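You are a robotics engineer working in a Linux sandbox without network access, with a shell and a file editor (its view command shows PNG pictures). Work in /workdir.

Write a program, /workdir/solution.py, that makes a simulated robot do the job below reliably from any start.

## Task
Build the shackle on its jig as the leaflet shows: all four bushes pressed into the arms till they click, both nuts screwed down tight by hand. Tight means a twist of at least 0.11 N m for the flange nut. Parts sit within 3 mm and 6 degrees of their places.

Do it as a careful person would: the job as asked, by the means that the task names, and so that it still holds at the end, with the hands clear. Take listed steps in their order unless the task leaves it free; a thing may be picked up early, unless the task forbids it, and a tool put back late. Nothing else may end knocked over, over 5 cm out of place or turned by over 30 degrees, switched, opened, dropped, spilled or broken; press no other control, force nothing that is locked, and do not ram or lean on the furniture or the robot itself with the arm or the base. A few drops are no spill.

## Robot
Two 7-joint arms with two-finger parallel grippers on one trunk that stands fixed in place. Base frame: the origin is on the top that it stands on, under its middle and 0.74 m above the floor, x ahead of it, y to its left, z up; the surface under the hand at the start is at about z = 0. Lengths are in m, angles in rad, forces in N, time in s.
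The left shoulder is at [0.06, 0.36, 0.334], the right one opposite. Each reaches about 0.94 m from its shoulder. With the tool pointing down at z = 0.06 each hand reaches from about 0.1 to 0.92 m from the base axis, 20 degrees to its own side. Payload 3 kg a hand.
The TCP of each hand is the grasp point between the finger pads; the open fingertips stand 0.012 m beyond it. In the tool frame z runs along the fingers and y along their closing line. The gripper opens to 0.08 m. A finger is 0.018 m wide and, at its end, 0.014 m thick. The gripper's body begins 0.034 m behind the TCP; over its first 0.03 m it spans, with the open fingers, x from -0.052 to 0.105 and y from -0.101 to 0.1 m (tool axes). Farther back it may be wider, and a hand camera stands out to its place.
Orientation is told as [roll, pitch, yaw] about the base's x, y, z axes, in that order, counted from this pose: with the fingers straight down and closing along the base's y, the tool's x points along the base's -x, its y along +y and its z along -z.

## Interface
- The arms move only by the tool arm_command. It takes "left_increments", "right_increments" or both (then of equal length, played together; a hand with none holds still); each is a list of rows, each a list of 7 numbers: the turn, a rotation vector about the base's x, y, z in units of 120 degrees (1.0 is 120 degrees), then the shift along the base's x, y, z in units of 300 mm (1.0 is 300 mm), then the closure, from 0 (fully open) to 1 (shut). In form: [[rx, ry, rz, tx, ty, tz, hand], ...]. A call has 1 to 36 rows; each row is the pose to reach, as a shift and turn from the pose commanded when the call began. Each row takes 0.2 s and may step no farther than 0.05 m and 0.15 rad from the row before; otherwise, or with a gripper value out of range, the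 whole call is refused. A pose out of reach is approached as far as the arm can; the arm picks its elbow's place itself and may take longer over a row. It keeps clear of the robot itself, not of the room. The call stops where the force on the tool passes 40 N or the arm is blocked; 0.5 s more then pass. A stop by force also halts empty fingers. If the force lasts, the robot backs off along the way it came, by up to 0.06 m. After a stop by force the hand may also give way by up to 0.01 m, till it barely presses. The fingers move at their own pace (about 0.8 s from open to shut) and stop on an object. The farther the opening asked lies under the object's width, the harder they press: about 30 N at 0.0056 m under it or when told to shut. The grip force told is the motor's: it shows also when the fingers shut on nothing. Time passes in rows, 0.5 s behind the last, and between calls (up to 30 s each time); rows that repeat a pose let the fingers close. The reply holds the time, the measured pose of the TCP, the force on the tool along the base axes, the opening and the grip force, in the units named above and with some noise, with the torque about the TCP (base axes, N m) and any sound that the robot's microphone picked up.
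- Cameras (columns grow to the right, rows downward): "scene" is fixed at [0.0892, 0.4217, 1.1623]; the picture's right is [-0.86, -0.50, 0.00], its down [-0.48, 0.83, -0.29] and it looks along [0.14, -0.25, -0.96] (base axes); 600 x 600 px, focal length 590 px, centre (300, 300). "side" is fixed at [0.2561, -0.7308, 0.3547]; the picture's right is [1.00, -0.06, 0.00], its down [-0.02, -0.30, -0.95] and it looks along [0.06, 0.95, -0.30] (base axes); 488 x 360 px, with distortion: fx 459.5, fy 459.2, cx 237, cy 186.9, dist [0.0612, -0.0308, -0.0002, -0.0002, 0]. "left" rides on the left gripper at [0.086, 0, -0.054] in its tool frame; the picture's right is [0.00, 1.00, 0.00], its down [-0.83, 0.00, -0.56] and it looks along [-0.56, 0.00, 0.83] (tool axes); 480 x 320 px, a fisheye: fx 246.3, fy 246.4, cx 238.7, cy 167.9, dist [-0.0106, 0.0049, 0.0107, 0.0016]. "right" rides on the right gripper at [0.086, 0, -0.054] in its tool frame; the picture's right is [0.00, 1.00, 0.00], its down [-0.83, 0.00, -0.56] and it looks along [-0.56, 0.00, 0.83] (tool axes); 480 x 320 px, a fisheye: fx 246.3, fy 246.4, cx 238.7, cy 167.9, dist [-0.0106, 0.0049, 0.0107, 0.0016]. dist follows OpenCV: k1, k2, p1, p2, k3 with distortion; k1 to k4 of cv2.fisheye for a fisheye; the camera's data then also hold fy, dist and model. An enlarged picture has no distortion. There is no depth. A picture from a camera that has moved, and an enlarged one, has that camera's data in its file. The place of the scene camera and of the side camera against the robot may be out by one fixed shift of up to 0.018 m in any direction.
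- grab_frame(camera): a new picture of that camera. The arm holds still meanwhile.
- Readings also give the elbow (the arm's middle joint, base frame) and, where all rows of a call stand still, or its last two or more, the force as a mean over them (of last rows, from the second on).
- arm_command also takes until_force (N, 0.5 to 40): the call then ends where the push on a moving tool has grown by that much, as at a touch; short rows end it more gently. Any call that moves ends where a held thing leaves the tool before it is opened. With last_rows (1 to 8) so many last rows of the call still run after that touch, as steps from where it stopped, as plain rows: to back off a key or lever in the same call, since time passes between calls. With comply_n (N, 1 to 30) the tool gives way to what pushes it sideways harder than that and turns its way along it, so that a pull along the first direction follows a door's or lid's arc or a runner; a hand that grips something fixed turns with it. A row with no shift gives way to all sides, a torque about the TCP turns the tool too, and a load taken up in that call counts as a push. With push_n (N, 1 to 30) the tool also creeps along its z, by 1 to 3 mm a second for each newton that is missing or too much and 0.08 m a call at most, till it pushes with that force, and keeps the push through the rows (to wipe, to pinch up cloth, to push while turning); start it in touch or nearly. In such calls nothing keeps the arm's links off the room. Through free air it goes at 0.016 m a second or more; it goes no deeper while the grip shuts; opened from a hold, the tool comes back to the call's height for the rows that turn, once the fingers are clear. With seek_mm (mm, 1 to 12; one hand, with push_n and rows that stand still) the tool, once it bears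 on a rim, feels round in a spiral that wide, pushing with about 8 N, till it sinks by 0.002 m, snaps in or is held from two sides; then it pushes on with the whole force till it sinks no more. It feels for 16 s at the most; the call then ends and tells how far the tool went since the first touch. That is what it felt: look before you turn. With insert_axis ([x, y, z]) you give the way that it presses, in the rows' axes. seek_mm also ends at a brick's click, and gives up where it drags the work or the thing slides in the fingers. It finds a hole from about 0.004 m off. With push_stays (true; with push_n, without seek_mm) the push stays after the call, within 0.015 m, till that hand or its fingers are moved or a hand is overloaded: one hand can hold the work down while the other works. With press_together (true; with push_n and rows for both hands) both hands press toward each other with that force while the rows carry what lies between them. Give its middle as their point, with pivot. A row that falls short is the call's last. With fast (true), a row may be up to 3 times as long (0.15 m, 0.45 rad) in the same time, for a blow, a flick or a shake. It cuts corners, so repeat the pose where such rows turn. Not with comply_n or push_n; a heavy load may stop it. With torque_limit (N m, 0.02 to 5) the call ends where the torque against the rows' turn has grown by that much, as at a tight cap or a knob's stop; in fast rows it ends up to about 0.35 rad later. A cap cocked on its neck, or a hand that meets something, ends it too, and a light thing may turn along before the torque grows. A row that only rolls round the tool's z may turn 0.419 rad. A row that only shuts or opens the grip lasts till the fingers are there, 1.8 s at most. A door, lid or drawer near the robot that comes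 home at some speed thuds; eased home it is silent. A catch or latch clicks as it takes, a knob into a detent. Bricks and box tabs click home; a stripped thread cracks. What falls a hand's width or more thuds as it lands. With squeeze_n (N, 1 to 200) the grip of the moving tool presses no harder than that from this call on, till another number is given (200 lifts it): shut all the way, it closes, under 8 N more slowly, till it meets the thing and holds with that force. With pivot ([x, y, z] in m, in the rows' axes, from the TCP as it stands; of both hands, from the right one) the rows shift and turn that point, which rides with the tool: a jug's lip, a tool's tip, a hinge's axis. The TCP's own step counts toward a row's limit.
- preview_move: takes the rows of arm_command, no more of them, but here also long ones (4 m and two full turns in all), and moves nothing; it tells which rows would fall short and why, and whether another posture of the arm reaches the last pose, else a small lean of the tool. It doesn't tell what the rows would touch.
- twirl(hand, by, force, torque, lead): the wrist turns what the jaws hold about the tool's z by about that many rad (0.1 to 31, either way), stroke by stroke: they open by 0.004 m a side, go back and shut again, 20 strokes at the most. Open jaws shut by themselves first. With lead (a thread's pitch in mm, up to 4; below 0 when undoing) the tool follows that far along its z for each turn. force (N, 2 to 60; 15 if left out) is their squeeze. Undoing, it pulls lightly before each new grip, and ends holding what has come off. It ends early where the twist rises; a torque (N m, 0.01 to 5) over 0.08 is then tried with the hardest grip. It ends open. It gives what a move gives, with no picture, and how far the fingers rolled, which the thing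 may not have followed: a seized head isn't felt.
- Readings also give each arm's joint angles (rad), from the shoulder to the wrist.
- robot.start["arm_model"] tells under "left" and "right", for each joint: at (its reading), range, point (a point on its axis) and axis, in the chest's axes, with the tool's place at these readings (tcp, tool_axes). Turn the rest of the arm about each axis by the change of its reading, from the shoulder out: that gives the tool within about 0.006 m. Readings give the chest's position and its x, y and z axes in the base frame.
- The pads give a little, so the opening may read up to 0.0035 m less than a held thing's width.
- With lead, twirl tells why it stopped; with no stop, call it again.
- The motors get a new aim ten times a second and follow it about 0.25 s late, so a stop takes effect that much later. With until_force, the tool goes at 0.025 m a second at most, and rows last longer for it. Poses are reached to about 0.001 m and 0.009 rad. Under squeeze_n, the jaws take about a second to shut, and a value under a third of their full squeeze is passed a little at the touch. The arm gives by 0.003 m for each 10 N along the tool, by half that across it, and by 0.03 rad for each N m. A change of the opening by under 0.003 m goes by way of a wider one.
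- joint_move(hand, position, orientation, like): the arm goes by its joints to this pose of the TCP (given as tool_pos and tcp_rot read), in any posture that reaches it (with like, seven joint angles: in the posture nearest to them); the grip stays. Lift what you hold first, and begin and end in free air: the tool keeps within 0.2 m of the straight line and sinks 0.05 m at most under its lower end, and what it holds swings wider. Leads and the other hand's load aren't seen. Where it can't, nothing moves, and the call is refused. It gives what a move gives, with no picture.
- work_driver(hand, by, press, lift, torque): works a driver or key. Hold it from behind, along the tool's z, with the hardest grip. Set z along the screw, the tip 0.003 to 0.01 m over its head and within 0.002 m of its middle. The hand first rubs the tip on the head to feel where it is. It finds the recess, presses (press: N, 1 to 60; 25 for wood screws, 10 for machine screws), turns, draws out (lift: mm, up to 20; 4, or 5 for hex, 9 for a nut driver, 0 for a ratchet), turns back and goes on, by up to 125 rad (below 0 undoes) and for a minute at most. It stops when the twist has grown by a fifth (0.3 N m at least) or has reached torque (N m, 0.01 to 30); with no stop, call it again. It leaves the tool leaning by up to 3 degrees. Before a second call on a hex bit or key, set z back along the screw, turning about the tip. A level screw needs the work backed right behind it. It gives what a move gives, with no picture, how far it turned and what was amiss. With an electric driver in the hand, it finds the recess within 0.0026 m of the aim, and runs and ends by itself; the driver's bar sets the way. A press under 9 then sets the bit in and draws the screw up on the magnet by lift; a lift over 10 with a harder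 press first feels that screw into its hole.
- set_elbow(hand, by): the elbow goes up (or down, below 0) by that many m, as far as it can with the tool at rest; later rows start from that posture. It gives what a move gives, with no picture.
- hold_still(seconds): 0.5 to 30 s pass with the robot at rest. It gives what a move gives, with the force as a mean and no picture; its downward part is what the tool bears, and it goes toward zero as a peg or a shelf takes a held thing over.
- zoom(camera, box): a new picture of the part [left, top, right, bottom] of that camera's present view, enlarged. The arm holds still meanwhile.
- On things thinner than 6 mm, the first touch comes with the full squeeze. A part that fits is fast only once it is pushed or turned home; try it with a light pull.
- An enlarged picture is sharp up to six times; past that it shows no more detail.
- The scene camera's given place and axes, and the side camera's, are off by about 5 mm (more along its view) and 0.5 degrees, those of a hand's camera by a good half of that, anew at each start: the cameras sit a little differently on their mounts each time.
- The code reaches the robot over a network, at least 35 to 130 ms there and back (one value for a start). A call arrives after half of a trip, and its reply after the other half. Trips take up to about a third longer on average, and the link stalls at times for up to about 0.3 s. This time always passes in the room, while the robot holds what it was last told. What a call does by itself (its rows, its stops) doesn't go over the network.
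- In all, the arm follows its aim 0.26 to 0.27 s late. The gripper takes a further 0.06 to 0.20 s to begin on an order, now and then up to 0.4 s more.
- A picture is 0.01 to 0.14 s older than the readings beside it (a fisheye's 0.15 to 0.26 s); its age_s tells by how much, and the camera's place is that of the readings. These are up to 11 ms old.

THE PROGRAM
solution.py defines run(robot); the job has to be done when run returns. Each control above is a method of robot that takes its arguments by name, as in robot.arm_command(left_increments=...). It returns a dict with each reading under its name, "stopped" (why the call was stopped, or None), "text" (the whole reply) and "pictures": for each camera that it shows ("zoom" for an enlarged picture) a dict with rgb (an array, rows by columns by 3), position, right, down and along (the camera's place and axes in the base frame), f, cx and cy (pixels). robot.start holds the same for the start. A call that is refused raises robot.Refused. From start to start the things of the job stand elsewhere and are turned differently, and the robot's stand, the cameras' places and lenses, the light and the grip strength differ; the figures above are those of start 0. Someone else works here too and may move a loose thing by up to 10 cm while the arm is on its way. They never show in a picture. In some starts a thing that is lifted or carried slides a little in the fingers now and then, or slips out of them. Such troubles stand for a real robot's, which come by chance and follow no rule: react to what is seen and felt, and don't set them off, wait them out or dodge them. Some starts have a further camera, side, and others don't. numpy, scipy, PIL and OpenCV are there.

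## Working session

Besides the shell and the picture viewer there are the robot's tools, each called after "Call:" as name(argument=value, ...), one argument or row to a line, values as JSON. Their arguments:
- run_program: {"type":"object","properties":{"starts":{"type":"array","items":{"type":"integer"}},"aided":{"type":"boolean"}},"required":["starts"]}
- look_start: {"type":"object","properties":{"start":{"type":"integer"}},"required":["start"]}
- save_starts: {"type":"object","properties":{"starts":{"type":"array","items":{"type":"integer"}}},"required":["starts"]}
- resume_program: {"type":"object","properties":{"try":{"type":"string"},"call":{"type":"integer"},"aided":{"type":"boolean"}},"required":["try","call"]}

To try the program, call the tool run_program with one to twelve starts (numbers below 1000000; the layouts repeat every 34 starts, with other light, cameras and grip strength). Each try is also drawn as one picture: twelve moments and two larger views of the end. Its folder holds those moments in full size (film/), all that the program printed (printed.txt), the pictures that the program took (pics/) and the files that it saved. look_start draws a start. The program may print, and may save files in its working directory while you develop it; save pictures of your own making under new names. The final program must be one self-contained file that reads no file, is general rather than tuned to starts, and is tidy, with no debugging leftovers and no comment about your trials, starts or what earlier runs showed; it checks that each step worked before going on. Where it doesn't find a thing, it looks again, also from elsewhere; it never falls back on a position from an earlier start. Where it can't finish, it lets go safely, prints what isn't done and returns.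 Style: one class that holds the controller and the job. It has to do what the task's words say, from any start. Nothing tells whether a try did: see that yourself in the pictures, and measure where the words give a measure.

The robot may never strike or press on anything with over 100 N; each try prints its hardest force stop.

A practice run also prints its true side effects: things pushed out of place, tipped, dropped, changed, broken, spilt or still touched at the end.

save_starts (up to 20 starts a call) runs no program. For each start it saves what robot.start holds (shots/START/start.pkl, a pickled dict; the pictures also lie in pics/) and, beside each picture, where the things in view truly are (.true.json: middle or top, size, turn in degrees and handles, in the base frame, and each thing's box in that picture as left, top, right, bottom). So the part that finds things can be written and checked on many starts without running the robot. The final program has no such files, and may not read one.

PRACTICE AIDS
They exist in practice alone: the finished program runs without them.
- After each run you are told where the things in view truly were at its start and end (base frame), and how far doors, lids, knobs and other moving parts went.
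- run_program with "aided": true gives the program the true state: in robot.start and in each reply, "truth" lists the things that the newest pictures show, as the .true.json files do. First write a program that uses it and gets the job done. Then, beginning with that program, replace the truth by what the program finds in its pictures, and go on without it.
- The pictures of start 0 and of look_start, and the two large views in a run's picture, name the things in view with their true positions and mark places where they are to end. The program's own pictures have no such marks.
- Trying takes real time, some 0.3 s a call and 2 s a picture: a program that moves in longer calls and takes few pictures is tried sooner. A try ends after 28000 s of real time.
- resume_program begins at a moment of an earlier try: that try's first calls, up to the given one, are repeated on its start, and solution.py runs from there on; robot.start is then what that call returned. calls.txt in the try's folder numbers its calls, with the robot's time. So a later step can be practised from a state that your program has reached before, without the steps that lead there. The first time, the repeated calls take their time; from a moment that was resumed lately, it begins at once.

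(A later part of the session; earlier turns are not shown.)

Call:
run_program(
  starts=[204,205,206,207,208,209,210,211,212,213],
)

```text
start 204: the program ran to its end; ended at 1474 s after 667 calls; force stops 0; side effects: none; picture: runs/042_start204/film.png
truly, at the start (base frame, m): shackle arm middle [0.402, 0.456, 0.027], turned -92.0 degrees; shackle arm middle [0.284, -0.064, 0.027], turned -92.0 degrees; shackle bolt middle [0.255, 0.61, 0.046], turned -13.0 degrees; shackle bolt middle [0.317, 0.356, 0.058], turned 56.0 degrees; twin spacer middle [0.242, 0.066, 0.011], turned 178.0 degrees; flanged bush middle [0.187, 0.478, 0.01], turned 59.0 degrees; flanged bush middle [0.287, 0.409, 0.022], turned -175.0 degrees; flanged bush middle [0.126, -0.169, 0.022], turned -158.0 degrees; flanged bush middle [0.265, -0.234, 0.01], turned 128.0 degrees; flange nut middle [0.289, 0.195, 0.019], turned -30.0 degrees; flange nut middle [0.092, 0.008, 0.014], turned 139.0 degrees; bolt kit board middle [0.33, 0.458, 0.01], turned -92.0 degrees; leaflet middle [0.646, 0.277, 0.133], turned -92.0 degrees; spacer kit board middle [0.212, -0.062, 0.01], turned -92.0 degrees
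truly, at the end (base frame, m): shackle arm middle [0.3, 0.2, 0.031], turned 90.0 degrees; shackle arm middle [0.3, 0.2, 0.075], turned -90.0 degrees; shackle bolt middle [0.3, 0.255, 0.058], turned -96.0 degrees; shackle bolt middle [0.3, 0.145, 0.058], turned 24.0 degrees; twin spacer middle [0.3, 0.2, 0.057], turned 90.0 degrees; flanged bush middle [0.3, 0.145, 0.08], turned 0.0 degrees; flanged bush middle [0.3, 0.255, 0.036], turned -175.0 degrees; flanged bush middle [0.3, 0.255, 0.08], turned 81.0 degrees; flanged bush middle [0.3, 0.145, 0.036], turned 160.0 degrees; flange nut middle [0.3, 0.145, 0.097], turned 82.0 degrees; flange nut middle [0.3, 0.255, 0.097], turned 25.0 degrees
Trying again: the left hand finds no way.
The shackle is built.

start 205: the program ran to its end; ended at 1183 s after 548 calls; force stops 0; side effects: none; picture: runs/042_start205/film.png
truly, at the start (base frame, m): shackle arm middle [0.359, 0.311, 0.027], turned -87.0 degrees; shackle arm middle [0.361, -0.224, 0.027], turned -69.0 degrees; shackle bolt middle [0.372, 0.15, 0.046], turned -71.0 degrees; shackle bolt middle [0.381, 0.026, 0.046], turned 106.0 degrees; twin spacer middle [0.225, -0.013, 0.022], turned 135.0 degrees; flanged bush middle [0.138, 0.452, 0.01], turned 97.0 degrees; flanged bush middle [0.264, 0.319, 0.022], turned -128.0 degrees; flanged bush middle [0.252, -0.208, 0.022], turned -153.0 degrees; flanged bush middle [0.263, -0.366, 0.022], turned 67.0 degrees; flange nut middle [0.156, 0.254, 0.007], turned 125.0 degrees; flange nut middle [0.355, -0.072, 0.007], turned -178.0 degrees; leaflet middle [0.553, 0.148, 0.133], turned -93.0 degrees; spacer kit board middle [0.294, -0.25, 0.01], turned -69.0 degrees; bolt kit board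 middle [0.287, 0.306, 0.01], turned -87.0 degrees
truly, at the end (base frame, m): shackle arm middle [0.25, 0.05, 0.031], turned -90.0 degrees; shackle arm middle [0.25, 0.05, 0.075], turned 90.0 degrees; shackle bolt middle [0.25, -0.005, 0.058], turned -96.0 degrees; shackle bolt middle [0.25, 0.105, 0.058], turned -96.0 degrees; twin spacer middle [0.25, 0.05, 0.057], turned 90.0 degrees; flanged bush middle [0.25, -0.005, 0.036], turned -16.0 degrees; flanged bush middle [0.25, -0.005, 0.08], turned 140.0 degrees; flanged bush middle [0.25, 0.105, 0.036], turned -122.0 degrees; flanged bush middle [0.25, 0.105, 0.08], turned 159.0 degrees; flange nut middle [0.25, 0.105, 0.097], turned -96.0 degrees; flange nut middle [0.25, -0.005, 0.097], turned -154.0 degrees
The shackle is built.

start 206: the program ran to its end; ended at 1179 s after 543 calls; force stops 0; side effects: none; picture: runs/042_start206/film.png
truly, at the start (base frame, m): shackle arm middle [0.426, 0.085, 0.027], turned -88.0 degrees; shackle arm middle [0.394, -0.477, 0.027], turned -87.0 degrees; shackle bolt middle [0.294, -0.055, 0.046], turned -87.0 degrees; shackle bolt middle [0.441, -0.105, 0.046], turned -162.0 degrees; twin spacer middle [0.183, -0.231, 0.011], turned 56.0 degrees; flanged bush middle [0.356, 0.243, 0.01], turned 3.0 degrees; flanged bush middle [0.169, 0.114, 0.01], turned -140.0 degrees; flanged bush middle [0.328, -0.45, 0.022], turned -113.0 degrees; flanged bush middle [0.25, -0.526, 0.022], turned -110.0 degrees; flange nut middle [0.132, -0.023, 0.007], turned 137.0 degrees; flange nut middle [0.307, -0.375, 0.019], turned 98.0 degrees; leaflet middle [0.596, -0.276, 0.133], turned -89.0 degrees; spacer kit board middle [0.322, -0.481, 0.01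], turned -87.0 degrees; bolt kit board middle [0.354, 0.083, 0.01], turned -88.0 degrees
truly, at the end (base frame, m): shackle arm middle [0.3, -0.199, 0.031], turned -90.0 degrees; shackle arm middle [0.3, -0.199, 0.075], turned 90.0 degrees; shackle bolt middle [0.3, -0.255, 0.058], turned 24.0 degrees; shackle bolt middle [0.3, -0.145, 0.058], turned 84.0 degrees; twin spacer middle [0.299, -0.2, 0.057], turned 90.0 degrees; flanged bush middle [0.3, -0.144, 0.08], turned -28.0 degrees; flanged bush middle [0.3, -0.144, 0.036], turned -19.0 degrees; flanged bush middle [0.3, -0.254, 0.036], turned -168.0 degrees; flanged bush middle [0.3, -0.254, 0.08], turned -56.0 degrees; flange nut middle [0.3, -0.255, 0.097], turned -155.0 degrees; flange nut middle [0.3, -0.145, 0.097], turned 83.0 degrees
Trying again: the spacer is not where it was.
The shackle is built.

start 207: the program ran to its end; ended at 1212 s after 589 calls; force stops 0; side effects: none; picture: runs/042_start207/film.png
truly, at the start (base frame, m): shackle arm middle [0.407, 0.2, 0.027], turned -94.0 degrees; shackle arm middle [0.428, -0.404, 0.027], turned -100.0 degrees; shackle bolt middle [0.359, 0.088, 0.058], turned 62.0 degrees; shackle bolt middle [0.206, -0.077, 0.046], turned 179.0 degrees; twin spacer middle [0.234, -0.221, 0.011], turned -24.0 degrees; flanged bush middle [0.296, 0.343, 0.012], turned -128.0 degrees; flanged bush middle [0.212, 0.272, 0.01], turned -17.0 degrees; flanged bush middle [0.345, -0.423, 0.022], turned 173.0 degrees; flanged bush middle [0.341, -0.477, 0.022], turned -2.0 degrees; flange nut middle [0.144, 0.141, 0.007], turned 55.0 degrees; flange nut middle [0.396, -0.319, 0.019], turned -106.0 degrees; leaflet middle [0.602, 0.001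, 0.133], turned -82.0 degrees; spacer kit board middle [0.357, -0.391, 0.01], turned -100.0 degrees
truly, at the end (base frame, m): shackle arm middle [0.3, -0.1, 0.075], turned -90.0 degrees; shackle arm middle [0.3, -0.1, 0.031], turned -90.0 degrees; shackle bolt middle [0.3, -0.155, 0.058], turned -95.0 degrees; shackle bolt middle [0.3, -0.045, 0.058], turned 24.0 degrees; twin spacer middle [0.3, -0.1, 0.057], turned -90.0 degrees; flanged bush middle [0.3, -0.045, 0.08], turned -49.0 degrees; flanged bush middle [0.3, -0.155, 0.08], turned 26.0 degrees; flanged bush middle [0.3, -0.155, 0.036], turned 171.0 degrees; flanged bush middle [0.3, -0.045, 0.036], turned 128.0 degrees; flange nut middle [0.3, -0.045, 0.097], turned 24.0 degrees; flange nut middle [0.3, -0.155, 0.097], turned -96.0 degrees
Trying again: the bolt has slipped out of the fingers.
The shackle is built.

start 208: the program ran to its end; ended at 1047 s after 466 calls; force stops 0; side effects: none; picture: runs/042_start208/film.png
truly, at the start (base frame, m): shackle arm middle [0.423, 0.361, 0.027], turned -77.0 degrees; shackle arm middle [0.371, -0.203, 0.027], turned -91.0 degrees; shackle bolt middle [0.316, 0.08, 0.058], turned 115.0 degrees; shackle bolt middle [0.224, -0.038, 0.046], turned 28.0 degrees; twin spacer middle [0.335, -0.079, 0.019], turned -14.0 degrees; flanged bush middle [0.284, 0.388, 0.022], turned -153.0 degrees; flanged bush middle [0.24, 0.333, 0.022], turned -83.0 degrees; flanged bush middle [0.168, -0.239, 0.01], turned -75.0 degrees; flanged bush middle [0.342, -0.353, 0.01], turned -95.0 degrees; flange nut middle [0.18, 0.235, 0.007], turned 48.0 degrees; flange nut middle [0.206, -0.172, 0.019], turned -20.0 degrees; leaflet middle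 [0.58, -0.053, 0.133], turned -87.0 degrees; bolt kit board middle [0.353, 0.345, 0.01], turned -77.0 degrees; spacer kit board middle [0.299, -0.202, 0.01], turned -91.0 degrees
truly, at the end (base frame, m): shackle arm middle [0.3, 0.05, 0.075], turned -90.0 degrees; shackle arm middle [0.3, 0.05, 0.031], turned -90.0 degrees; shackle bolt middle [0.3, -0.005, 0.058], turned -96.0 degrees; shackle bolt middle [0.3, 0.105, 0.058], turned 24.0 degrees; twin spacer middle [0.3, 0.05, 0.057], turned -90.0 degrees; flanged bush middle [0.3, 0.105, 0.08], turned 157.0 degrees; flanged bush middle [0.299, -0.005, 0.08], turned -114.0 degrees; flanged bush middle [0.3, 0.105, 0.036], turned -123.0 degrees; flanged bush middle [0.3, -0.005, 0.036], turned -93.0 degrees; flange nut middle [0.3, 0.105, 0.097], turned -36.0 degrees; flange nut middle [0.3, -0.005, 0.097], turned -35.0 degrees
The shackle is built.

start 209: the program ran to its end; ended at 1084 s after 533 calls; force stops 0; side effects: none; picture: runs/042_start209/film.png
truly, at the start (base frame, m): shackle arm middle [0.421, 0.277, 0.027], turned -85.0 degrees; shackle arm middle [0.427, -0.228, 0.027], turned -76.0 degrees; shackle bolt middle [0.316, 0.187, 0.058], turned -178.0 degrees; shackle bolt middle [0.439, -0.07, 0.046], turned -2.0 degrees; twin spacer middle [0.313, -0.432, 0.011], turned -117.0 degrees; flanged bush middle [0.217, 0.319, 0.01], turned 102.0 degrees; flanged bush middle [0.16, 0.247, 0.01], turned -132.0 degrees; flanged bush middle [0.36, -0.236, 0.022], turned 18.0 degrees; flanged bush middle [0.416, -0.373, 0.01], turned 73.0 degrees; flange nut middle [0.269, 0.062, 0.019], turned -173.0 degrees; flange nut middle [0.245, -0.228, 0.019], turned 29.0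 degrees; leaflet middle [0.612, 0.115, 0.133], turned -90.0 degrees; spacer kit board middle [0.357, -0.246, 0.01], turned -76.0 degrees; bolt kit board middle [0.35, 0.271, 0.01], turned -85.0 degrees
truly, at the end (base frame, m): shackle arm middle [0.3, 0.0, 0.075], turned -90.0 degrees; shackle arm middle [0.3, 0.0, 0.031], turned -90.0 degrees; shackle bolt middle [0.3, -0.055, 0.058], turned -36.0 degrees; shackle bolt middle [0.3, 0.055, 0.058], turned -156.0 degrees; twin spacer middle [0.3, 0.0, 0.057], turned -90.0 degrees; flanged bush middle [0.3, 0.055, 0.036], turned 160.0 degrees; flanged bush middle [0.3, -0.055, 0.08], turned -127.0 degrees; flanged bush middle [0.3, 0.055, 0.08], turned -13.0 degrees; flanged bush middle [0.299, -0.055, 0.036], turned 48.0 degrees; flange nut middle [0.3, -0.055, 0.097], turned 145.0 degrees; flange nut middle [0.3, 0.055, 0.097], turned 144.0 degrees
The shackle is built.

start 210: the program ran to its end; ended at 1351 s after 609 calls; force stops 0; side effects: none; picture: runs/042_start210/film.png
truly, at the start (base frame, m): shackle arm middle [0.444, 0.134, 0.027], turned -95.0 degrees; shackle arm middle [0.35, -0.371, 0.027], turned -73.0 degrees; shackle bolt middle [0.157, -0.076, 0.046], turned -118.0 degrees; shackle bolt middle [0.346, 0.318, 0.01], turned 149.0 degrees; twin spacer middle [0.389, -0.141, 0.018], turned -47.0 degrees; flanged bush middle [0.207, 0.311, 0.01], turned -93.0 degrees; flanged bush middle [0.2, 0.153, 0.01], turned 85.0 degrees; flanged bush middle [0.238, -0.425, 0.022], turned -7.0 degrees; flanged bush middle [0.23, -0.587, 0.01], turned 96.0 degrees; flange nut middle [0.116, 0.068, 0.007], turned 166.0 degrees; flange nut middle [0.251, -0.364, 0.019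], turned -120.0 degrees; leaflet middle [0.625, -0.124, 0.133], turned -88.0 degrees; bolt kit board middle [0.372, 0.141, 0.01], turned -95.0 degrees; spacer kit board middle [0.281, -0.392, 0.01], turned -73.0 degrees
truly, at the end (base frame, m): shackle arm middle [0.3, -0.1, 0.075], turned -90.0 degrees; shackle arm middle [0.3, -0.1, 0.031], turned -90.0 degrees; shackle bolt middle [0.3, -0.155, 0.058], turned 25.0 degrees; shackle bolt middle [0.3, -0.045, 0.058], turned 30.0 degrees; twin spacer middle [0.3, -0.1, 0.057], turned 90.0 degrees; flanged bush middle [0.3, -0.155, 0.036], turned -127.0 degrees; flanged bush middle [0.3, -0.155, 0.08], turned -55.0 degrees; flanged bush middle [0.3, -0.045, 0.036], turned 93.0 degrees; flanged bush middle [0.3, -0.045, 0.08], turned 54.0 degrees; flange nut middle [0.3, -0.155, 0.097], turned -37.0 degrees; flange nut middle [0.3, -0.045, 0.097], turned 150.0 degrees
Trying again: the left hand finds no way.
The shackle is built.

start 211: the program ran to its end; ended at 1288 s after 601 calls; force stops 0; side effects: none; picture: runs/042_start211/film.png
truly, at the start (base frame, m): shackle arm middle [0.435, 0.369, 0.027], turned -91.0 degrees; shackle arm middle [0.397, -0.16, 0.027], turned -90.0 degrees; shackle bolt middle [0.257, 0.22, 0.046], turned -97.0 degrees; shackle bolt middle [0.359, 0.544, 0.01], turned 3.0 degrees; twin spacer middle [0.461, -0.074, 0.011], turned 102.0 degrees; flanged bush middle [0.25, 0.523, 0.01], turned 156.0 degrees; flanged bush middle [0.291, 0.382, 0.022], turned -91.0 degrees; flanged bush middle [0.178, -0.17, 0.01], turned 114.0 degrees; flanged bush middle [0.22, -0.224, 0.022], turned -131.0 degrees; flange nut middle [0.239, 0.358, 0.013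], turned 151.0 degrees; flange nut middle [0.286, 0.011, 0.019], turned -79.0 degrees; leaflet middle [0.634, 0.08, 0.133], turned -91.0 degrees; bolt kit board middle [0.363, 0.371, 0.01], turned -91.0 degrees; spacer kit board middle [0.325, -0.16, 0.01], turned -90.0 degrees
truly, at the end (base frame, m): shackle arm middle [0.3, 0.1, 0.075], turned -90.0 degrees; shackle arm middle [0.3, 0.1, 0.031], turned -90.0 degrees; shackle bolt middle [0.3, 0.045, 0.058], turned 85.0 degrees; shackle bolt middle [0.3, 0.155, 0.058], turned 84.0 degrees; twin spacer middle [0.3, 0.1, 0.057], turned 90.0 degrees; flanged bush middle [0.3, 0.155, 0.036], turned 12.0 degrees; flanged bush middle [0.3, 0.045, 0.08], turned -154.0 degrees; flanged bush middle [0.3, 0.045, 0.036], turned 143.0 degrees; flanged bush middle [0.3, 0.155, 0.08], turned 169.0 degrees; flange nut middle [0.3, 0.155, 0.097], turned -37.0 degrees; flange nut middle [0.3, 0.045, 0.097], turned 83.0 degrees
The shackle is built.

start 212: the program ran to its end; ended at 1257 s after 625 calls; force stops 0; side effects: none; picture: runs/042_start212/film.png
truly, at the start (base frame, m): shackle arm middle [0.352, 0.507, 0.027], turned -80.0 degrees; shackle arm middle [0.442, -0.03, 0.027], turned -87.0 degrees; shackle bolt middle [0.192, 0.238, 0.046], turned -108.0 degrees; shackle bolt middle [0.156, 0.123, 0.046], turned -14.0 degrees; twin spacer middle [0.397, 0.172, 0.011], turned 87.0 degrees; flanged bush middle [0.202, 0.583, 0.022], turned -59.0 degrees; flanged bush middle [0.187, 0.505, 0.022], turned -89.0 degrees; flanged bush middle [0.171, -0.057, 0.01], turned -107.0 degrees; flanged bush middle [0.308, -0.146, 0.022], turned 60.0 degrees; flange nut middle [0.38, 0.318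, 0.007], turned 49.0 degrees; flange nut middle [0.221, 0.036, 0.007], turned -19.0 degrees; bolt kit board middle [0.281, 0.494, 0.01], turned -80.0 degrees; leaflet middle [0.625, 0.235, 0.133], turned -87.0 degrees; spacer kit board middle [0.37, -0.033, 0.01], turned -87.0 degrees
truly, at the end (base frame, m): shackle arm middle [0.3, 0.2, 0.075], turned 90.0 degrees; shackle arm middle [0.3, 0.2, 0.031], turned -90.0 degrees; shackle bolt middle [0.3, 0.255, 0.058], turned -36.0 degrees; shackle bolt middle [0.3, 0.145, 0.058], turned -96.0 degrees; twin spacer middle [0.299, 0.2, 0.057], turned 90.0 degrees; flanged bush middle [0.299, 0.255, 0.08], turned -145.0 degrees; flanged bush middle [0.3, 0.145, 0.08], turned -121.0 degrees; flanged bush middle [0.3, 0.145, 0.036], turned 127.0 degrees; flanged bush middle [0.299, 0.255, 0.036], turned -123.0 degrees; flange nut middle [0.3, 0.145, 0.097], turned -154.0 degrees; flange nut middle [0.3, 0.255, 0.097], turned 24.0 degrees
Trying again: the bolt does not go on.
Trying again: the nut is not where it was.
The shackle is built.

start 213: the program ran to its end; ended at 1357 s after 725 calls; force stops 0; side effects: none; picture: runs/042_start213/film.png
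truly, at the start (base frame, m): shackle arm middle [0.431, 0.342, 0.027], turned -87.0 degrees; shackle arm middle [0.416, -0.133, 0.027], turned -91.0 degrees; shackle bolt middle [0.488, 0.405, 0.046], turned 132.0 degrees; shackle bolt middle [0.286, 0.497, 0.046], turned 5.0 degrees; twin spacer middle [0.387, 0.125, 0.018], turned 152.0 degrees; flanged bush middle [0.241, 0.412, 0.022], turned 70.0 degrees; flanged bush middle [0.329, 0.266, 0.022], turned -37.0 degrees; flanged bush middle [0.171, -0.196, 0.01], turned -5.0 degrees; flanged bush middle [0.244, -0.313, 0.01], turned 57.0 degrees; flange nut middle [0.285, 0.224, 0.019], turned -177.0 degrees; flange nut middle [0.306, -0.048, 0.019], turned 74.0 degrees; leaflet middle [0.631, 0.017, 0.133], turned -96.0 degrees; spacer kit board middle [0.344, -0.132, 0.01], turned -91.0 degrees; bolt kit board middle [0.359, 0.338, 0.01], turned -87.0 degrees
truly, at the end (base frame, m): shackle arm middle [0.3, 0.1, 0.031], turned -90.0 degrees; shackle arm middle [0.3, 0.1, 0.075], turned -90.0 degrees; shackle bolt middle [0.3, 0.045, 0.058], turned -36.0 degrees; shackle bolt middle [0.3, 0.155, 0.058], turned 24.0 degrees; twin spacer middle [0.301, 0.1, 0.057], turned -90.0 degrees; flanged bush middle [0.3, 0.155, 0.08], turned 8.0 degrees; flanged bush middle [0.3, 0.045, 0.036], turned -97.0 degrees; flanged bush middle [0.3, 0.045, 0.08], turned -3.0 degrees; flanged bush middle [0.3, 0.155, 0.036], turned 139.0 degrees; flange nut middle [0.3, 0.045, 0.097], turned 146.0 degrees; flange nut middle [0.3, 0.155, 0.097], turned -95.0 degrees
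Trying again: the spacer has slipped out of the fingers.
Trying again: the bolt does not go on.
The shackle is built.
```

```bash
cd /workdir && cat src/[a-e]_*.py | cmp - solution.py && echo same && cp solution.py final_042.py && rm -rf src_042 && cp -r src src_042 && ls stress.txt resume.pkl 2>&1; ls runs/042_start204 runs/042_start204/film; tail -12 runs/042_start204/calls.txt | cut -c1-250; du -sh runs; df -h /workdir | tail -1
```

```text
same
ls: cannot access 'stress.txt': No such file or directory
ls: cannot access 'resume.pkl': No such file or directory
runs/042_start204:
calls.txt
film
film.png
pics
printed.txt
solution.py

runs/042_start204/film:
00_0s.png
01_38s.png
02_72s.png
03_153s.png
04_223s.png
05_313s.png
06_434s.png
07_629s.png
08_823s.png
09_1085s.png
10_1281s.png
11_1474s.png
656 1352.0 s arm_command
657 1417.0 s twirl
658 1418.0 s arm_command
659 1418.8 s arm_command
660 1459.4 s twirl
661 1460.6 s arm_command
662 1462.2 s arm_command
663 1462.4 s preview_move
664 1464.2 s arm_command
665 1464.5 s preview_move
666 1470.4 s arm_command
667 1473.8 s arm_command
7.5G	runs
/dev/vda        252G  9.1G   73G  12% /
```

View /workdir/runs/042_start213/film.png

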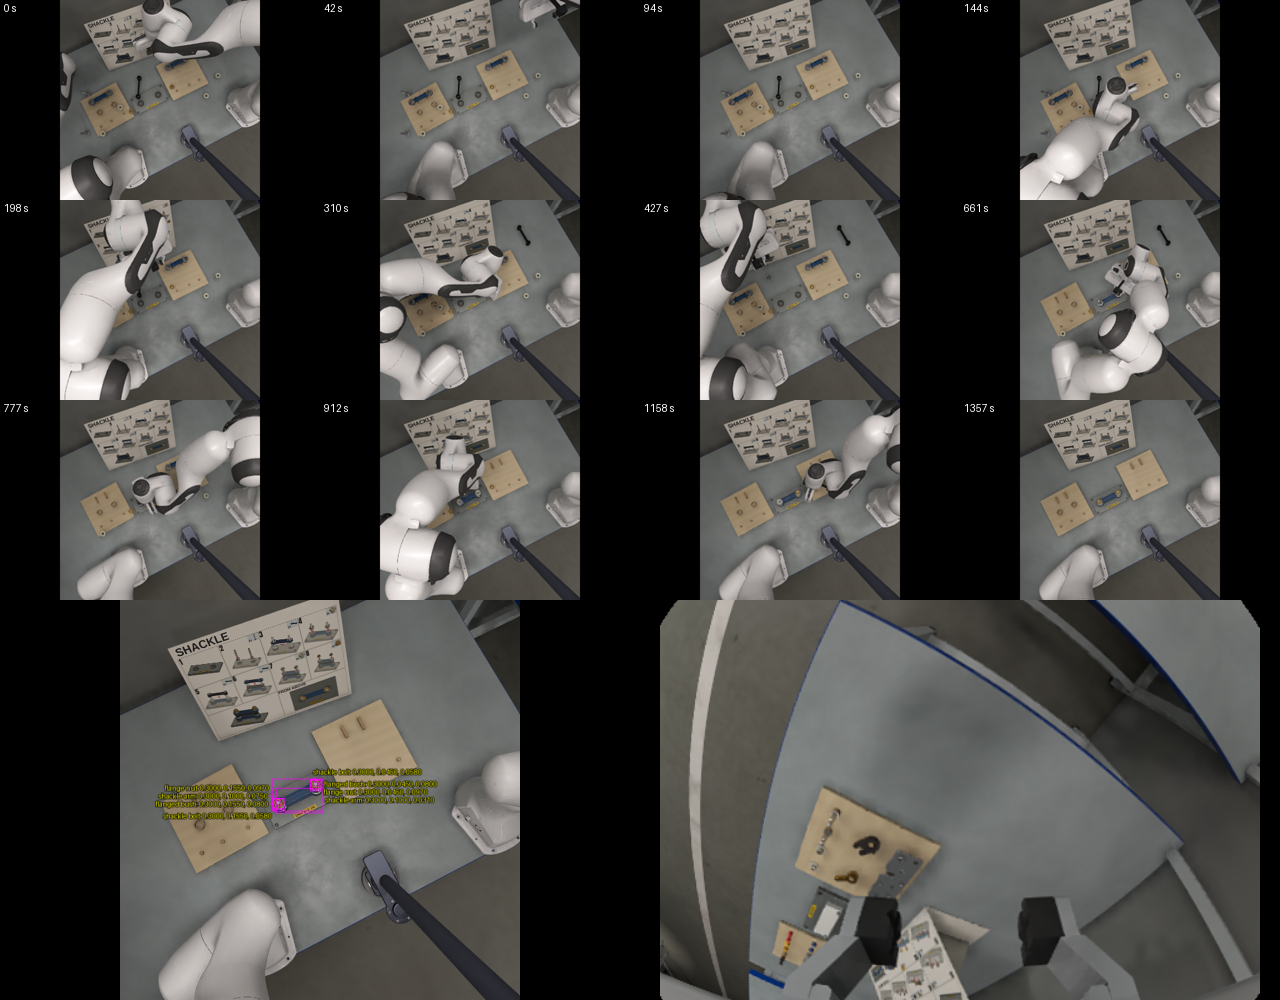

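```bash
cd /workdir && cat > ends.py <<'EOF'
import sys,glob,cv2,numpy as np
ims=[]
for d in sorted(glob.glob(f'runs/{sys.argv[1]}_*')):
    im=cv2.resize(cv2.imread(sorted(glob.glob(d+'/film/*.png'))[-1]),(360,360),interpolation=cv2.INTER_AREA)
    cv2.putText(im,d[-3:],(5,20),0,0.7,(0,255,255),2); ims.append(im)
while len(ims)%5: ims.append(0*ims[0])
cv2.imwrite('v/a.png',np.vstack([np.hstack(ims[i:i+5]) for i in range(0,len(ims),5)]))
EOF
python ends.py 042
```

```text
(no output)
```

View /workdir/v/a.png

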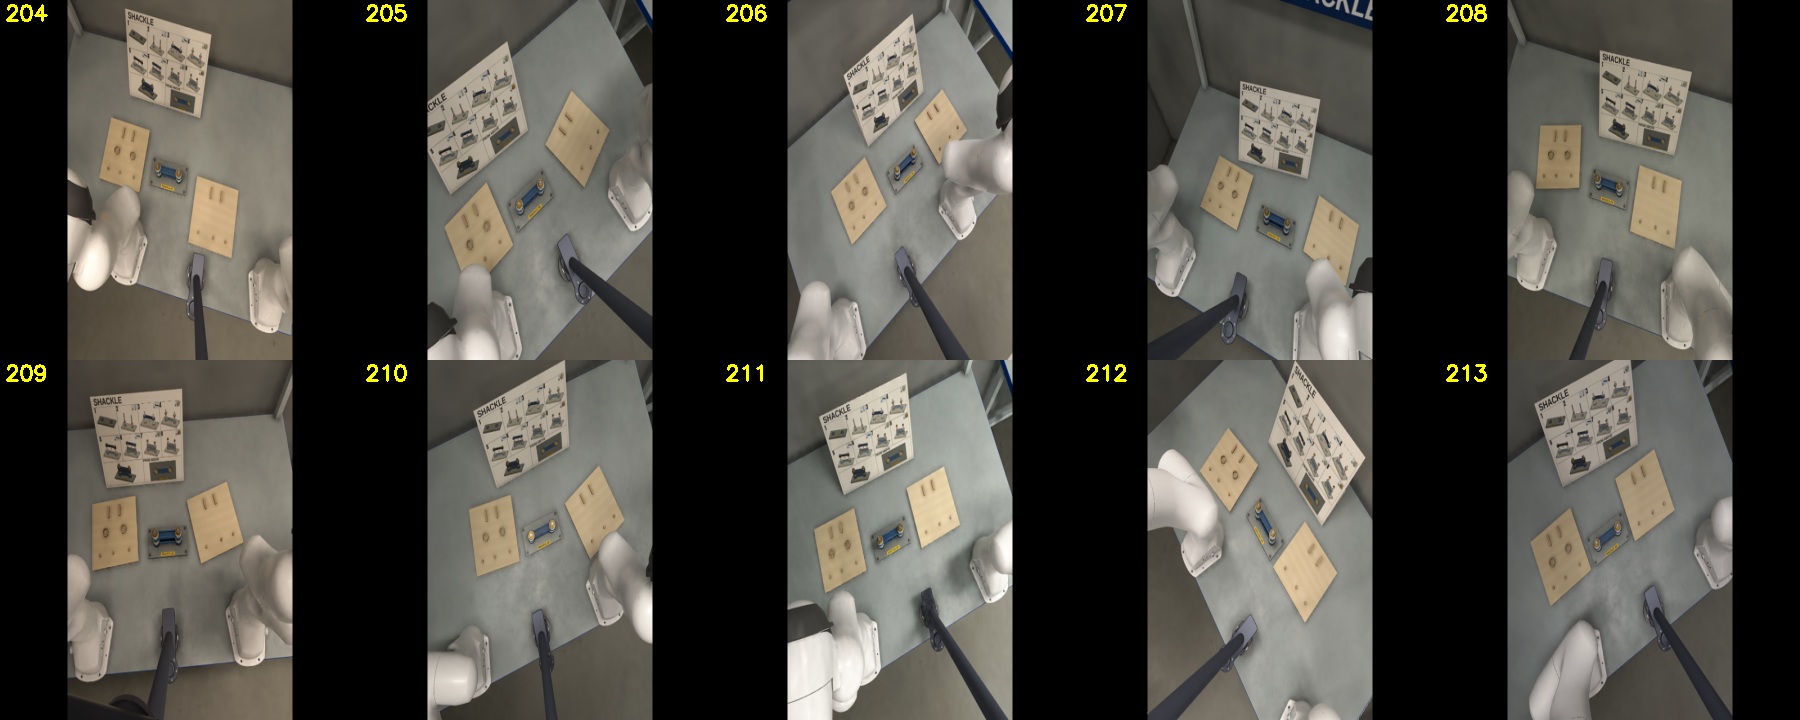

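Call:
run_program(
  starts=[214,215,216,217,218,219,220,221,222,223],
)

```text
start 214: the program ran to its end; ended at 1067 s after 491 calls; force stops 0; side effects: none; picture: runs/043_start214/film.png
truly, at the start (base frame, m): shackle arm middle [0.4, 0.282, 0.027], turned -89.0 degrees; shackle arm middle [0.394, -0.219, 0.027], turned -88.0 degrees; shackle bolt middle [0.406, 0.149, 0.046], turned -115.0 degrees; shackle bolt middle [0.368, 0.075, 0.046], turned -64.0 degrees; twin spacer middle [0.238, -0.085, 0.018], turned 118.0 degrees; flanged bush middle [0.217, 0.342, 0.022], turned 84.0 degrees; flanged bush middle [0.187, 0.236, 0.01], turned 20.0 degrees; flanged bush middle [0.283, -0.256, 0.022], turned 89.0 degrees; flanged bush middle [0.288, -0.408, 0.01], turned 59.0 degrees; flange nut middle [0.162, 0.121, 0.007], turned -61.0 degrees; flange nut middle [0.281, -0.188, 0.019], turned -124.0 degrees; leaflet middle [0.614, 0.051, 0.133], turned -97.0 degrees; bolt kit board middle [0.328, 0.281, 0.01], turned -89.0 degrees; spacer kit board middle [0.322, -0.221, 0.01], turned -88.0 degrees
truly, at the end (base frame, m): shackle arm middle [0.3, 0.0, 0.075], turned -90.0 degrees; shackle arm middle [0.3, 0.0, 0.031], turned -90.0 degrees; shackle bolt middle [0.3, 0.055, 0.058], turned -156.0 degrees; shackle bolt middle [0.3, -0.055, 0.058], turned -156.0 degrees; twin spacer middle [0.3, 0.0, 0.057], turned 90.0 degrees; flanged bush middle [0.301, 0.055, 0.08], turned 15.0 degrees; flanged bush middle [0.3, -0.055, 0.08], turned 80.0 degrees; flanged bush middle [0.3, 0.055, 0.036], turned 120.0 degrees; flanged bush middle [0.3, -0.055, 0.036], turned 132.0 degrees; flange nut middle [0.3, 0.055, 0.097], turned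 -95.0 degrees; flange nut middle [0.3, -0.055, 0.097], turned -155.0 degrees
The shackle is built.

start 215: the program ran to its end; ended at 1200 s after 592 calls; force stops 0; side effects: none; picture: runs/043_start215/film.png
truly, at the start (base frame, m): shackle arm middle [0.444, 0.358, 0.027], turned -89.0 degrees; shackle arm middle [0.366, -0.167, 0.027], turned -70.0 degrees; shackle bolt middle [0.185, 0.241, 0.046], turned 52.0 degrees; shackle bolt middle [0.379, 0.368, 0.058], turned 119.0 degrees; twin spacer middle [0.388, 0.116, 0.018], turned -146.0 degrees; flanged bush middle [0.317, 0.41, 0.022], turned 0.0 degrees; flanged bush middle [0.23, 0.381, 0.014], turned 92.0 degrees; flanged bush middle [0.255, -0.167, 0.022], turned -37.0 degrees; flanged bush middle [0.27, -0.258, 0.022], turned 109.0 degrees; flange nut middle [0.276, 0.312, 0.019], turned -116.0 degrees; flange nut middle [0.148, 0.13, 0.007], turned -26.0 degrees; leaflet middle [0.614, -0.016, 0.133], turned -93.0 degrees; bolt kit board middle [0.372, 0.356, 0.01], turned -89.0 degrees; spacer kit board middle [0.299, -0.192, 0.01], turned -70.0 degrees
truly, at the end (base frame, m): shackle arm middle [0.3, 0.1, 0.075], turned -90.0 degrees; shackle arm middle [0.3, 0.1, 0.031], turned -90.0 degrees; shackle bolt middle [0.3, 0.045, 0.058], turned 84.0 degrees; shackle bolt middle [0.3, 0.155, 0.058], turned 84.0 degrees; twin spacer middle [0.3, 0.101, 0.057], turned 90.0 degrees; flanged bush middle [0.3, 0.045, 0.08], turned -53.0 degrees; flanged bush middle [0.3, 0.155, 0.08], turned -138.0 degrees; flanged bush middle [0.301, 0.155, 0.036], turned -172.0 degrees; flanged bush middle [0.3, 0.045, 0.036], turned 141.0 degrees; flange nut middle [0.3, 0.155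, 0.097], turned 144.0 degrees; flange nut middle [0.3, 0.045, 0.097], turned 25.0 degrees
Trying again: the bolt has slipped out of the fingers.
Trying again: the bush is not where it was.
The shackle is built.

start 216: the program ran to its end; ended at 1199 s after 616 calls; force stops 0; side effects: none; picture: runs/043_start216/film.png
truly, at the start (base frame, m): shackle arm middle [0.382, 0.041, 0.027], turned -98.0 degrees; shackle arm middle [0.424, -0.476, 0.027], turned -98.0 degrees; shackle bolt middle [0.193, 0.173, 0.046], turned -166.0 degrees; shackle bolt middle [0.306, 0.143, 0.058], turned 67.0 degrees; twin spacer middle [0.412, -0.194, 0.011], turned -135.0 degrees; flanged bush middle [0.256, 0.165, 0.022], turned -14.0 degrees; flanged bush middle [0.177, 0.066, 0.01], turned 106.0 degrees; flanged bush middle [0.18, -0.46, 0.01], turned -16.0 degrees; flanged bush middle [0.295, -0.528, 0.022], turned 3.0 degrees; flange nut middle [0.197, -0.043, 0.019], turned 27.0 degrees; flange nut middle [0.354, -0.421, 0.019], turned -131.0 degrees; spacer kit board middle [0.352, -0.466, 0.01], turned -98.0 degrees; leaflet middle [0.637, -0.3, 0.133], turned -95.0 degrees; bolt kit board middle [0.311, 0.051, 0.01], turned -98.0 degrees
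truly, at the end (base frame, m): shackle arm middle [0.3, -0.2, 0.031], turned -90.0 degrees; shackle arm middle [0.3, -0.2, 0.075], turned 90.0 degrees; shackle bolt middle [0.3, -0.255, 0.058], turned -155.0 degrees; shackle bolt middle [0.3, -0.145, 0.058], turned 24.0 degrees; twin spacer middle [0.3, -0.2, 0.057], turned -90.0 degrees; flanged bush middle [0.3, -0.255, 0.08], turned -45.0 degrees; flanged bush middle [0.3, -0.255, 0.036], turned 107.0 degrees; flanged bush middle [0.3, -0.145, 0.08], turned 100.0 degrees; flanged bush middle [0.3, -0.145, 0.036], turned 64.0 degrees; flange nut middle [0.3, -0.145, 0.097], turned 146.0 degrees; flange nut middle [0.3, -0.255, 0.097], turned -35.0 degrees
Trying again: the arm has slipped out of the fingers.
Trying again: the arm has slipped out of the fingers.
The shackle is built.

start 217: the program ran to its end; ended at 1360 s after 689 calls; force stops 0; side effects: none; picture: runs/043_start217/film.png
truly, at the start (base frame, m): shackle arm middle [0.41, 0.461, 0.027], turned -95.0 degrees; shackle arm middle [0.296, -0.044, 0.027], turned -71.0 degrees; shackle bolt middle [0.459, 0.276, 0.046], turned -128.0 degrees; shackle bolt middle [0.265, 0.178, 0.058], turned 8.0 degrees; twin spacer middle [0.37, 0.213, 0.011], turned -87.0 degrees; flanged bush middle [0.252, 0.603, 0.01], turned -67.0 degrees; flanged bush middle [0.237, 0.423, 0.022], turned -86.0 degrees; flanged bush middle [0.15, -0.013, 0.022], turned -24.0 degrees; flanged bush middle [0.121, -0.155, 0.01], turned 112.0 degrees; flange nut middle [0.329, 0.358, 0.019], turned 64.0 degrees; flange nut middle [0.228, 0.043, 0.019], turned 173.0 degrees; leaflet middle [0.626, 0.154, 0.133], turned -90.0 degrees; bolt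 kit board middle [0.338, 0.468, 0.01], turned -95.0 degrees; spacer kit board middle [0.228, -0.068, 0.01], turned -71.0 degrees
truly, at the end (base frame, m): shackle arm middle [0.3, 0.2, 0.075], turned 89.0 degrees; shackle arm middle [0.3, 0.2, 0.031], turned -90.0 degrees; shackle bolt middle [0.3, 0.255, 0.058], turned -156.0 degrees; shackle bolt middle [0.3, 0.145, 0.058], turned 84.0 degrees; twin spacer middle [0.3, 0.2, 0.057], turned -91.0 degrees; flanged bush middle [0.301, 0.255, 0.08], turned 174.0 degrees; flanged bush middle [0.3, 0.145, 0.08], turned -133.0 degrees; flanged bush middle [0.3, 0.255, 0.036], turned -22.0 degrees; flanged bush middle [0.3, 0.145, 0.036], turned 51.0 degrees; flange nut middle [0.3, 0.145, 0.097], turned 84.0 degrees; flange nut middle [0.3, 0.255, 0.097], turned -157.0 degrees
Trying again: the bolt has slipped out of the fingers.
The shackle is built.

start 218: the program ran to its end; ended at 1513 s after 827 calls; force stops 0; side effects: none; picture: runs/043_start218/film.png
truly, at the start (base frame, m): shackle arm middle [0.387, 0.059, 0.027], turned -94.0 degrees; shackle arm middle [0.416, -0.453, 0.027], turned -87.0 degrees; shackle bolt middle [0.477, 0.068, 0.046], turned 159.0 degrees; shackle bolt middle [0.328, 0.049, 0.058], turned 179.0 degrees; twin spacer middle [0.259, -0.257, 0.022], turned 136.0 degrees; flanged bush middle [0.293, 0.125, 0.022], turned 125.0 degrees; flanged bush middle [0.158, 0.083, 0.01], turned -103.0 degrees; flanged bush middle [0.172, -0.435, 0.01], turned 119.0 degrees; flanged bush middle [0.302, -0.552, 0.022], turned -161.0 degrees; flange nut middle [0.197, -0.115, 0.007], turned 38.0 degrees; flange nut middle [0.334, -0.386, 0.019], turned -72.0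 degrees; spacer kit board middle [0.344, -0.456, 0.01], turned -87.0 degrees; leaflet middle [0.607, -0.232, 0.133], turned -94.0 degrees; bolt kit board middle [0.315, 0.064, 0.01], turned -94.0 degrees
truly, at the end (base frame, m): shackle arm middle [0.3, -0.2, 0.031], turned -90.0 degrees; shackle arm middle [0.3, -0.2, 0.075], turned 90.0 degrees; shackle bolt middle [0.3, -0.145, 0.058], turned -36.0 degrees; shackle bolt middle [0.3, -0.255, 0.058], turned 84.0 degrees; twin spacer middle [0.3, -0.2, 0.057], turned -90.0 degrees; flanged bush middle [0.3, -0.145, 0.08], turned -89.0 degrees; flanged bush middle [0.3, -0.145, 0.036], turned -124.0 degrees; flanged bush middle [0.3, -0.255, 0.036], turned 171.0 degrees; flanged bush middle [0.3, -0.255, 0.08], turned -113.0 degrees; flange nut middle [0.3, -0.255, 0.097], turned -36.0 degrees; flange nut middle [0.3, -0.145, 0.097], turned 25.0 degrees
Trying again: the spacer has slipped out of the fingers.
Trying again: the bush has slipped out of the fingers.
Trying again: the bush is not where it was.
Trying again: the nut has slipped out of the fingers.
Trying again: the nut has slipped out of the fingers.
The shackle is built.

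start 219: the program ran to its end; ended at 1649 s after 970 calls; force stops 0; side effects: none; picture: runs/043_start219/film.png
truly, at the start (base frame, m): shackle arm middle [0.397, 0.46, 0.027], turned -90.0 degrees; shackle arm middle [0.329, -0.066, 0.027], turned -84.0 degrees; shackle bolt middle [0.277, 0.243, 0.058], turned 90.0 degrees; shackle bolt middle [0.469, 0.432, 0.046], turned 34.0 degrees; twin spacer middle [0.245, -0.234, 0.018], turned -116.0 degrees; flanged bush middle [0.259, 0.574, 0.022], turned -26.0 degrees; flanged bush middle [0.343, 0.435, 0.022], turned 102.0 degrees; flanged bush middle [0.206, -0.04, 0.022], turned 21.0 degrees; flanged bush middle [0.094, -0.173, 0.01], turned -2.0 degrees; flange nut middle [0.168, 0.243, 0.007], turned -39.0 degrees; flange nut middle [0.175, 0.136, 0.007], turned 132.0 degrees; leaflet middle [0.582, 0.126, 0.133], turned -91.0 degrees; bolt kit board middle [0.325, 0.46, 0.01], turned -90.0 degrees
truly, at the end (base frame, m): shackle arm middle [0.3, 0.2, 0.075], turned 90.0 degrees; shackle arm middle [0.3, 0.2, 0.031], turned -90.0 degrees; shackle bolt middle [0.3, 0.145, 0.058], turned 84.0 degrees; shackle bolt middle [0.3, 0.255, 0.058], turned 24.0 degrees; twin spacer middle [0.3, 0.2, 0.057], turned 90.0 degrees; flanged bush middle [0.3, 0.255, 0.036], turned -78.0 degrees; flanged bush middle [0.301, 0.255, 0.08], turned 26.0 degrees; flanged bush middle [0.3, 0.145, 0.036], turned 54.0 degrees; flanged bush middle [0.3, 0.145, 0.08], turned -82.0 degrees; flange nut middle [0.3, 0.145, 0.097], turned 85.0 degrees; flange nut middle [0.3, 0.255, 0.097], turned -156.0 degrees
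Trying again: the bolt has slipped out of the fingers.
Trying again: the bolt has slipped out of the fingers.
Trying again: the bush has slipped out of the fingers.
Trying again: the bush has slipped out of the fingers.
The shackle is built.

start 220: the program ran to its end; ended at 1405 s after 772 calls; force stops 0; side effects: none; picture: runs/043_start220/film.png
truly, at the start (base frame, m): shackle arm middle [0.441, 0.062, 0.027], turned -84.0 degrees; shackle arm middle [0.429, -0.488, 0.027], turned -82.0 degrees; shackle bolt middle [0.309, 0.094, 0.058], turned -178.0 degrees; shackle bolt middle [0.165, 0.175, 0.046], turned -35.0 degrees; twin spacer middle [0.306, -0.504, 0.023], turned 159.0 degrees; flanged bush middle [0.316, 0.179, 0.01], turned -25.0 degrees; flanged bush middle [0.156, 0.07, 0.01], turned 43.0 degrees; flanged bush middle [0.169, -0.43, 0.01], turned -84.0 degrees; flanged bush middle [0.269, -0.605, 0.022], turned 12.0 degrees; flange nut middle [0.342, 0.02, 0.019], turned -72.0 degrees; flange nut middle [0.256, -0.388, 0.014], turned 65.0 degrees; leaflet middle [0.65, -0.168, 0.133], turned -91.0 degrees; spacer kit board middle [0.358, -0.498, 0.01], turned -82.0 degrees; bolt kit board middle [0.37, 0.055, 0.01], turned -84.0 degrees
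truly, at the end (base frame, m): shackle arm middle [0.3, -0.2, 0.031], turned -90.0 degrees; shackle arm middle [0.3, -0.2, 0.075], turned -90.0 degrees; shackle bolt middle [0.3, -0.255, 0.058], turned 25.0 degrees; shackle bolt middle [0.3, -0.145, 0.058], turned 84.0 degrees; twin spacer middle [0.3, -0.2, 0.057], turned -90.0 degrees; flanged bush middle [0.3, -0.255, 0.036], turned -119.0 degrees; flanged bush middle [0.3, -0.255, 0.08], turned -167.0 degrees; flanged bush middle [0.3, -0.145, 0.036], turned 6.0 degrees; flanged bush middle [0.3, -0.145, 0.08], turned 41.0 degrees; flange nut middle [0.3, -0.255, 0.097], turned -155.0 degrees; flange nut middle [0.3, -0.145, 0.097], turned -95.0 degrees
Trying again: the fingers did not get the nut.
The shackle is built.

start 221: the program ran to its end; ended at 1095 s after 463 calls; force stops 0; side effects: none; picture: runs/043_start221/film.png
truly, at the start (base frame, m): shackle arm middle [0.423, 0.434, 0.027], turned -96.0 degrees; shackle arm middle [0.411, -0.042, 0.027], turned -96.0 degrees; shackle bolt middle [0.344, 0.344, 0.058], turned 162.0 degrees; shackle bolt middle [0.177, 0.434, 0.046], turned 151.0 degrees; twin spacer middle [0.179, -0.081, 0.011], turned 59.0 degrees; flanged bush middle [0.265, 0.611, 0.01], turned -20.0 degrees; flanged bush middle [0.297, 0.423, 0.022], turned -155.0 degrees; flanged bush middle [0.301, -0.023, 0.022], turned 113.0 degrees; flanged bush middle [0.246, -0.207, 0.01], turned 175.0 degrees; flange nut middle [0.248, 0.373, 0.019], turned 7.0 degrees; flange nut middle [0.159, 0.021, 0.007], turned 163.0 degrees; bolt kit board middle [0.352, 0.441, 0.01], turned -96.0 degrees; leaflet middle [0.616, 0.332, 0.133], turned -93.0 degrees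; spacer kit board middle [0.34, -0.034, 0.01], turned -96.0 degrees
truly, at the end (base frame, m): shackle arm middle [0.3, 0.2, 0.031], turned 90.0 degrees; shackle arm middle [0.3, 0.2, 0.075], turned -90.0 degrees; shackle bolt middle [0.3, 0.255, 0.058], turned -156.0 degrees; shackle bolt middle [0.3, 0.145, 0.058], turned 84.0 degrees; twin spacer middle [0.3, 0.2, 0.057], turned -90.0 degrees; flanged bush middle [0.3, 0.255, 0.08], turned -109.0 degrees; flanged bush middle [0.3, 0.255, 0.036], turned -156.0 degrees; flanged bush middle [0.3, 0.145, 0.036], turned -123.0 degrees; flanged bush middle [0.3, 0.145, 0.08], turned 160.0 degrees; flange nut middle [0.3, 0.145, 0.097], turned 85.0 degrees; flange nut middle [0.3, 0.255, 0.097], turned -158.0 degrees
The shackle is built.

start 222: the program ran to its end; ended at 1285 s after 680 calls; force stops 0; side effects: none; picture: runs/043_start222/film.png
truly, at the start (base frame, m): shackle arm middle [0.415, 0.079, 0.027], turned -90.0 degrees; shackle arm middle [0.414, -0.437, 0.027], turned -92.0 degrees; shackle bolt middle [0.307, 0.045, 0.058], turned -39.0 degrees; shackle bolt middle [0.161, 0.161, 0.046], turned -73.0 degrees; twin spacer middle [0.401, -0.165, 0.018], turned -30.0 degrees; flanged bush middle [0.249, 0.14, 0.022], turned 127.0 degrees; flanged bush middle [0.171, 0.071, 0.01], turned -128.0 degrees; flanged bush middle [0.163, -0.479, 0.01], turned -90.0 degrees; flanged bush middle [0.318, -0.559, 0.01], turned 13.0 degrees; flange nut middle [0.245, 0.044, 0.019], turned 148.0 degrees; flange nut middle [0.354, -0.418, 0.019], turned -74.0 degrees; leaflet middle [0.614, -0.118, 0.133], turned -88.0 degrees; spacer kit board middle [0.342, -0.434, 0.01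], turned -92.0 degrees; bolt kit board middle [0.343, 0.079, 0.01], turned -90.0 degrees
truly, at the end (base frame, m): shackle arm middle [0.3, -0.2, 0.031], turned -90.0 degrees; shackle arm middle [0.3, -0.199, 0.075], turned 90.0 degrees; shackle bolt middle [0.3, -0.255, 0.058], turned 84.0 degrees; shackle bolt middle [0.3, -0.145, 0.058], turned -96.0 degrees; twin spacer middle [0.3, -0.199, 0.057], turned -90.0 degrees; flanged bush middle [0.3, -0.144, 0.08], turned -82.0 degrees; flanged bush middle [0.3, -0.145, 0.036], turned 165.0 degrees; flanged bush middle [0.3, -0.254, 0.08], turned 30.0 degrees; flanged bush middle [0.3, -0.255, 0.036], turned 108.0 degrees; flange nut middle [0.3, -0.255, 0.097], turned -95.0 degrees; flange nut middle [0.3, -0.145, 0.097], turned -96.0 degrees
Trying again: the nut has slipped out of the fingers.
The shackle is built.

start 223: the program ran to its end; ended at 1322 s after 714 calls; force stops 0; side effects: none; picture: runs/043_start223/film.png
truly, at the start (base frame, m): shackle arm middle [0.391, 0.347, 0.027], turned -79.0 degrees; shackle arm middle [0.409, -0.169, 0.027], turned -76.0 degrees; shackle bolt middle [0.319, 0.497, 0.046], turned 55.0 degrees; shackle bolt middle [0.31, 0.098, 0.058], turned 55.0 degrees; twin spacer middle [0.429, 0.089, 0.011], turned 16.0 degrees; flanged bush middle [0.189, 0.339, 0.014], turned -66.0 degrees; flanged bush middle [0.246, 0.297, 0.022], turned 158.0 degrees; flanged bush middle [0.268, -0.187, 0.022], turned -70.0 degrees; flanged bush middle [0.189, -0.285, 0.01], turned 18.0 degrees; flange nut middle [0.194, 0.166, 0.007], turned 65.0 degrees; flange nut middle [0.191, 0.11, 0.007], turned 164.0 degrees; leaflet middle [0.633, 0.134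, 0.133], turned -95.0 degrees; bolt kit board middle [0.321, 0.333, 0.01], turned -79.0 degrees; spacer kit board middle [0.339, -0.187, 0.01], turned -76.0 degrees
truly, at the end (base frame, m): shackle arm middle [0.3, 0.1, 0.075], turned -90.0 degrees; shackle arm middle [0.3, 0.1, 0.031], turned -90.0 degrees; shackle bolt middle [0.3, 0.155, 0.058], turned -36.0 degrees; shackle bolt middle [0.3, 0.045, 0.058], turned 84.0 degrees; twin spacer middle [0.299, 0.1, 0.057], turned -90.0 degrees; flanged bush middle [0.3, 0.155, 0.08], turned 170.0 degrees; flanged bush middle [0.3, 0.155, 0.036], turned 155.0 degrees; flanged bush middle [0.3, 0.045, 0.036], turned -39.0 degrees; flanged bush middle [0.3, 0.045, 0.08], turned -168.0 degrees; flange nut middle [0.3, 0.045, 0.097], turned -96.0 degrees; flange nut middle [0.3, 0.155, 0.097], turned 24.0 degrees
The shackle is built.
```

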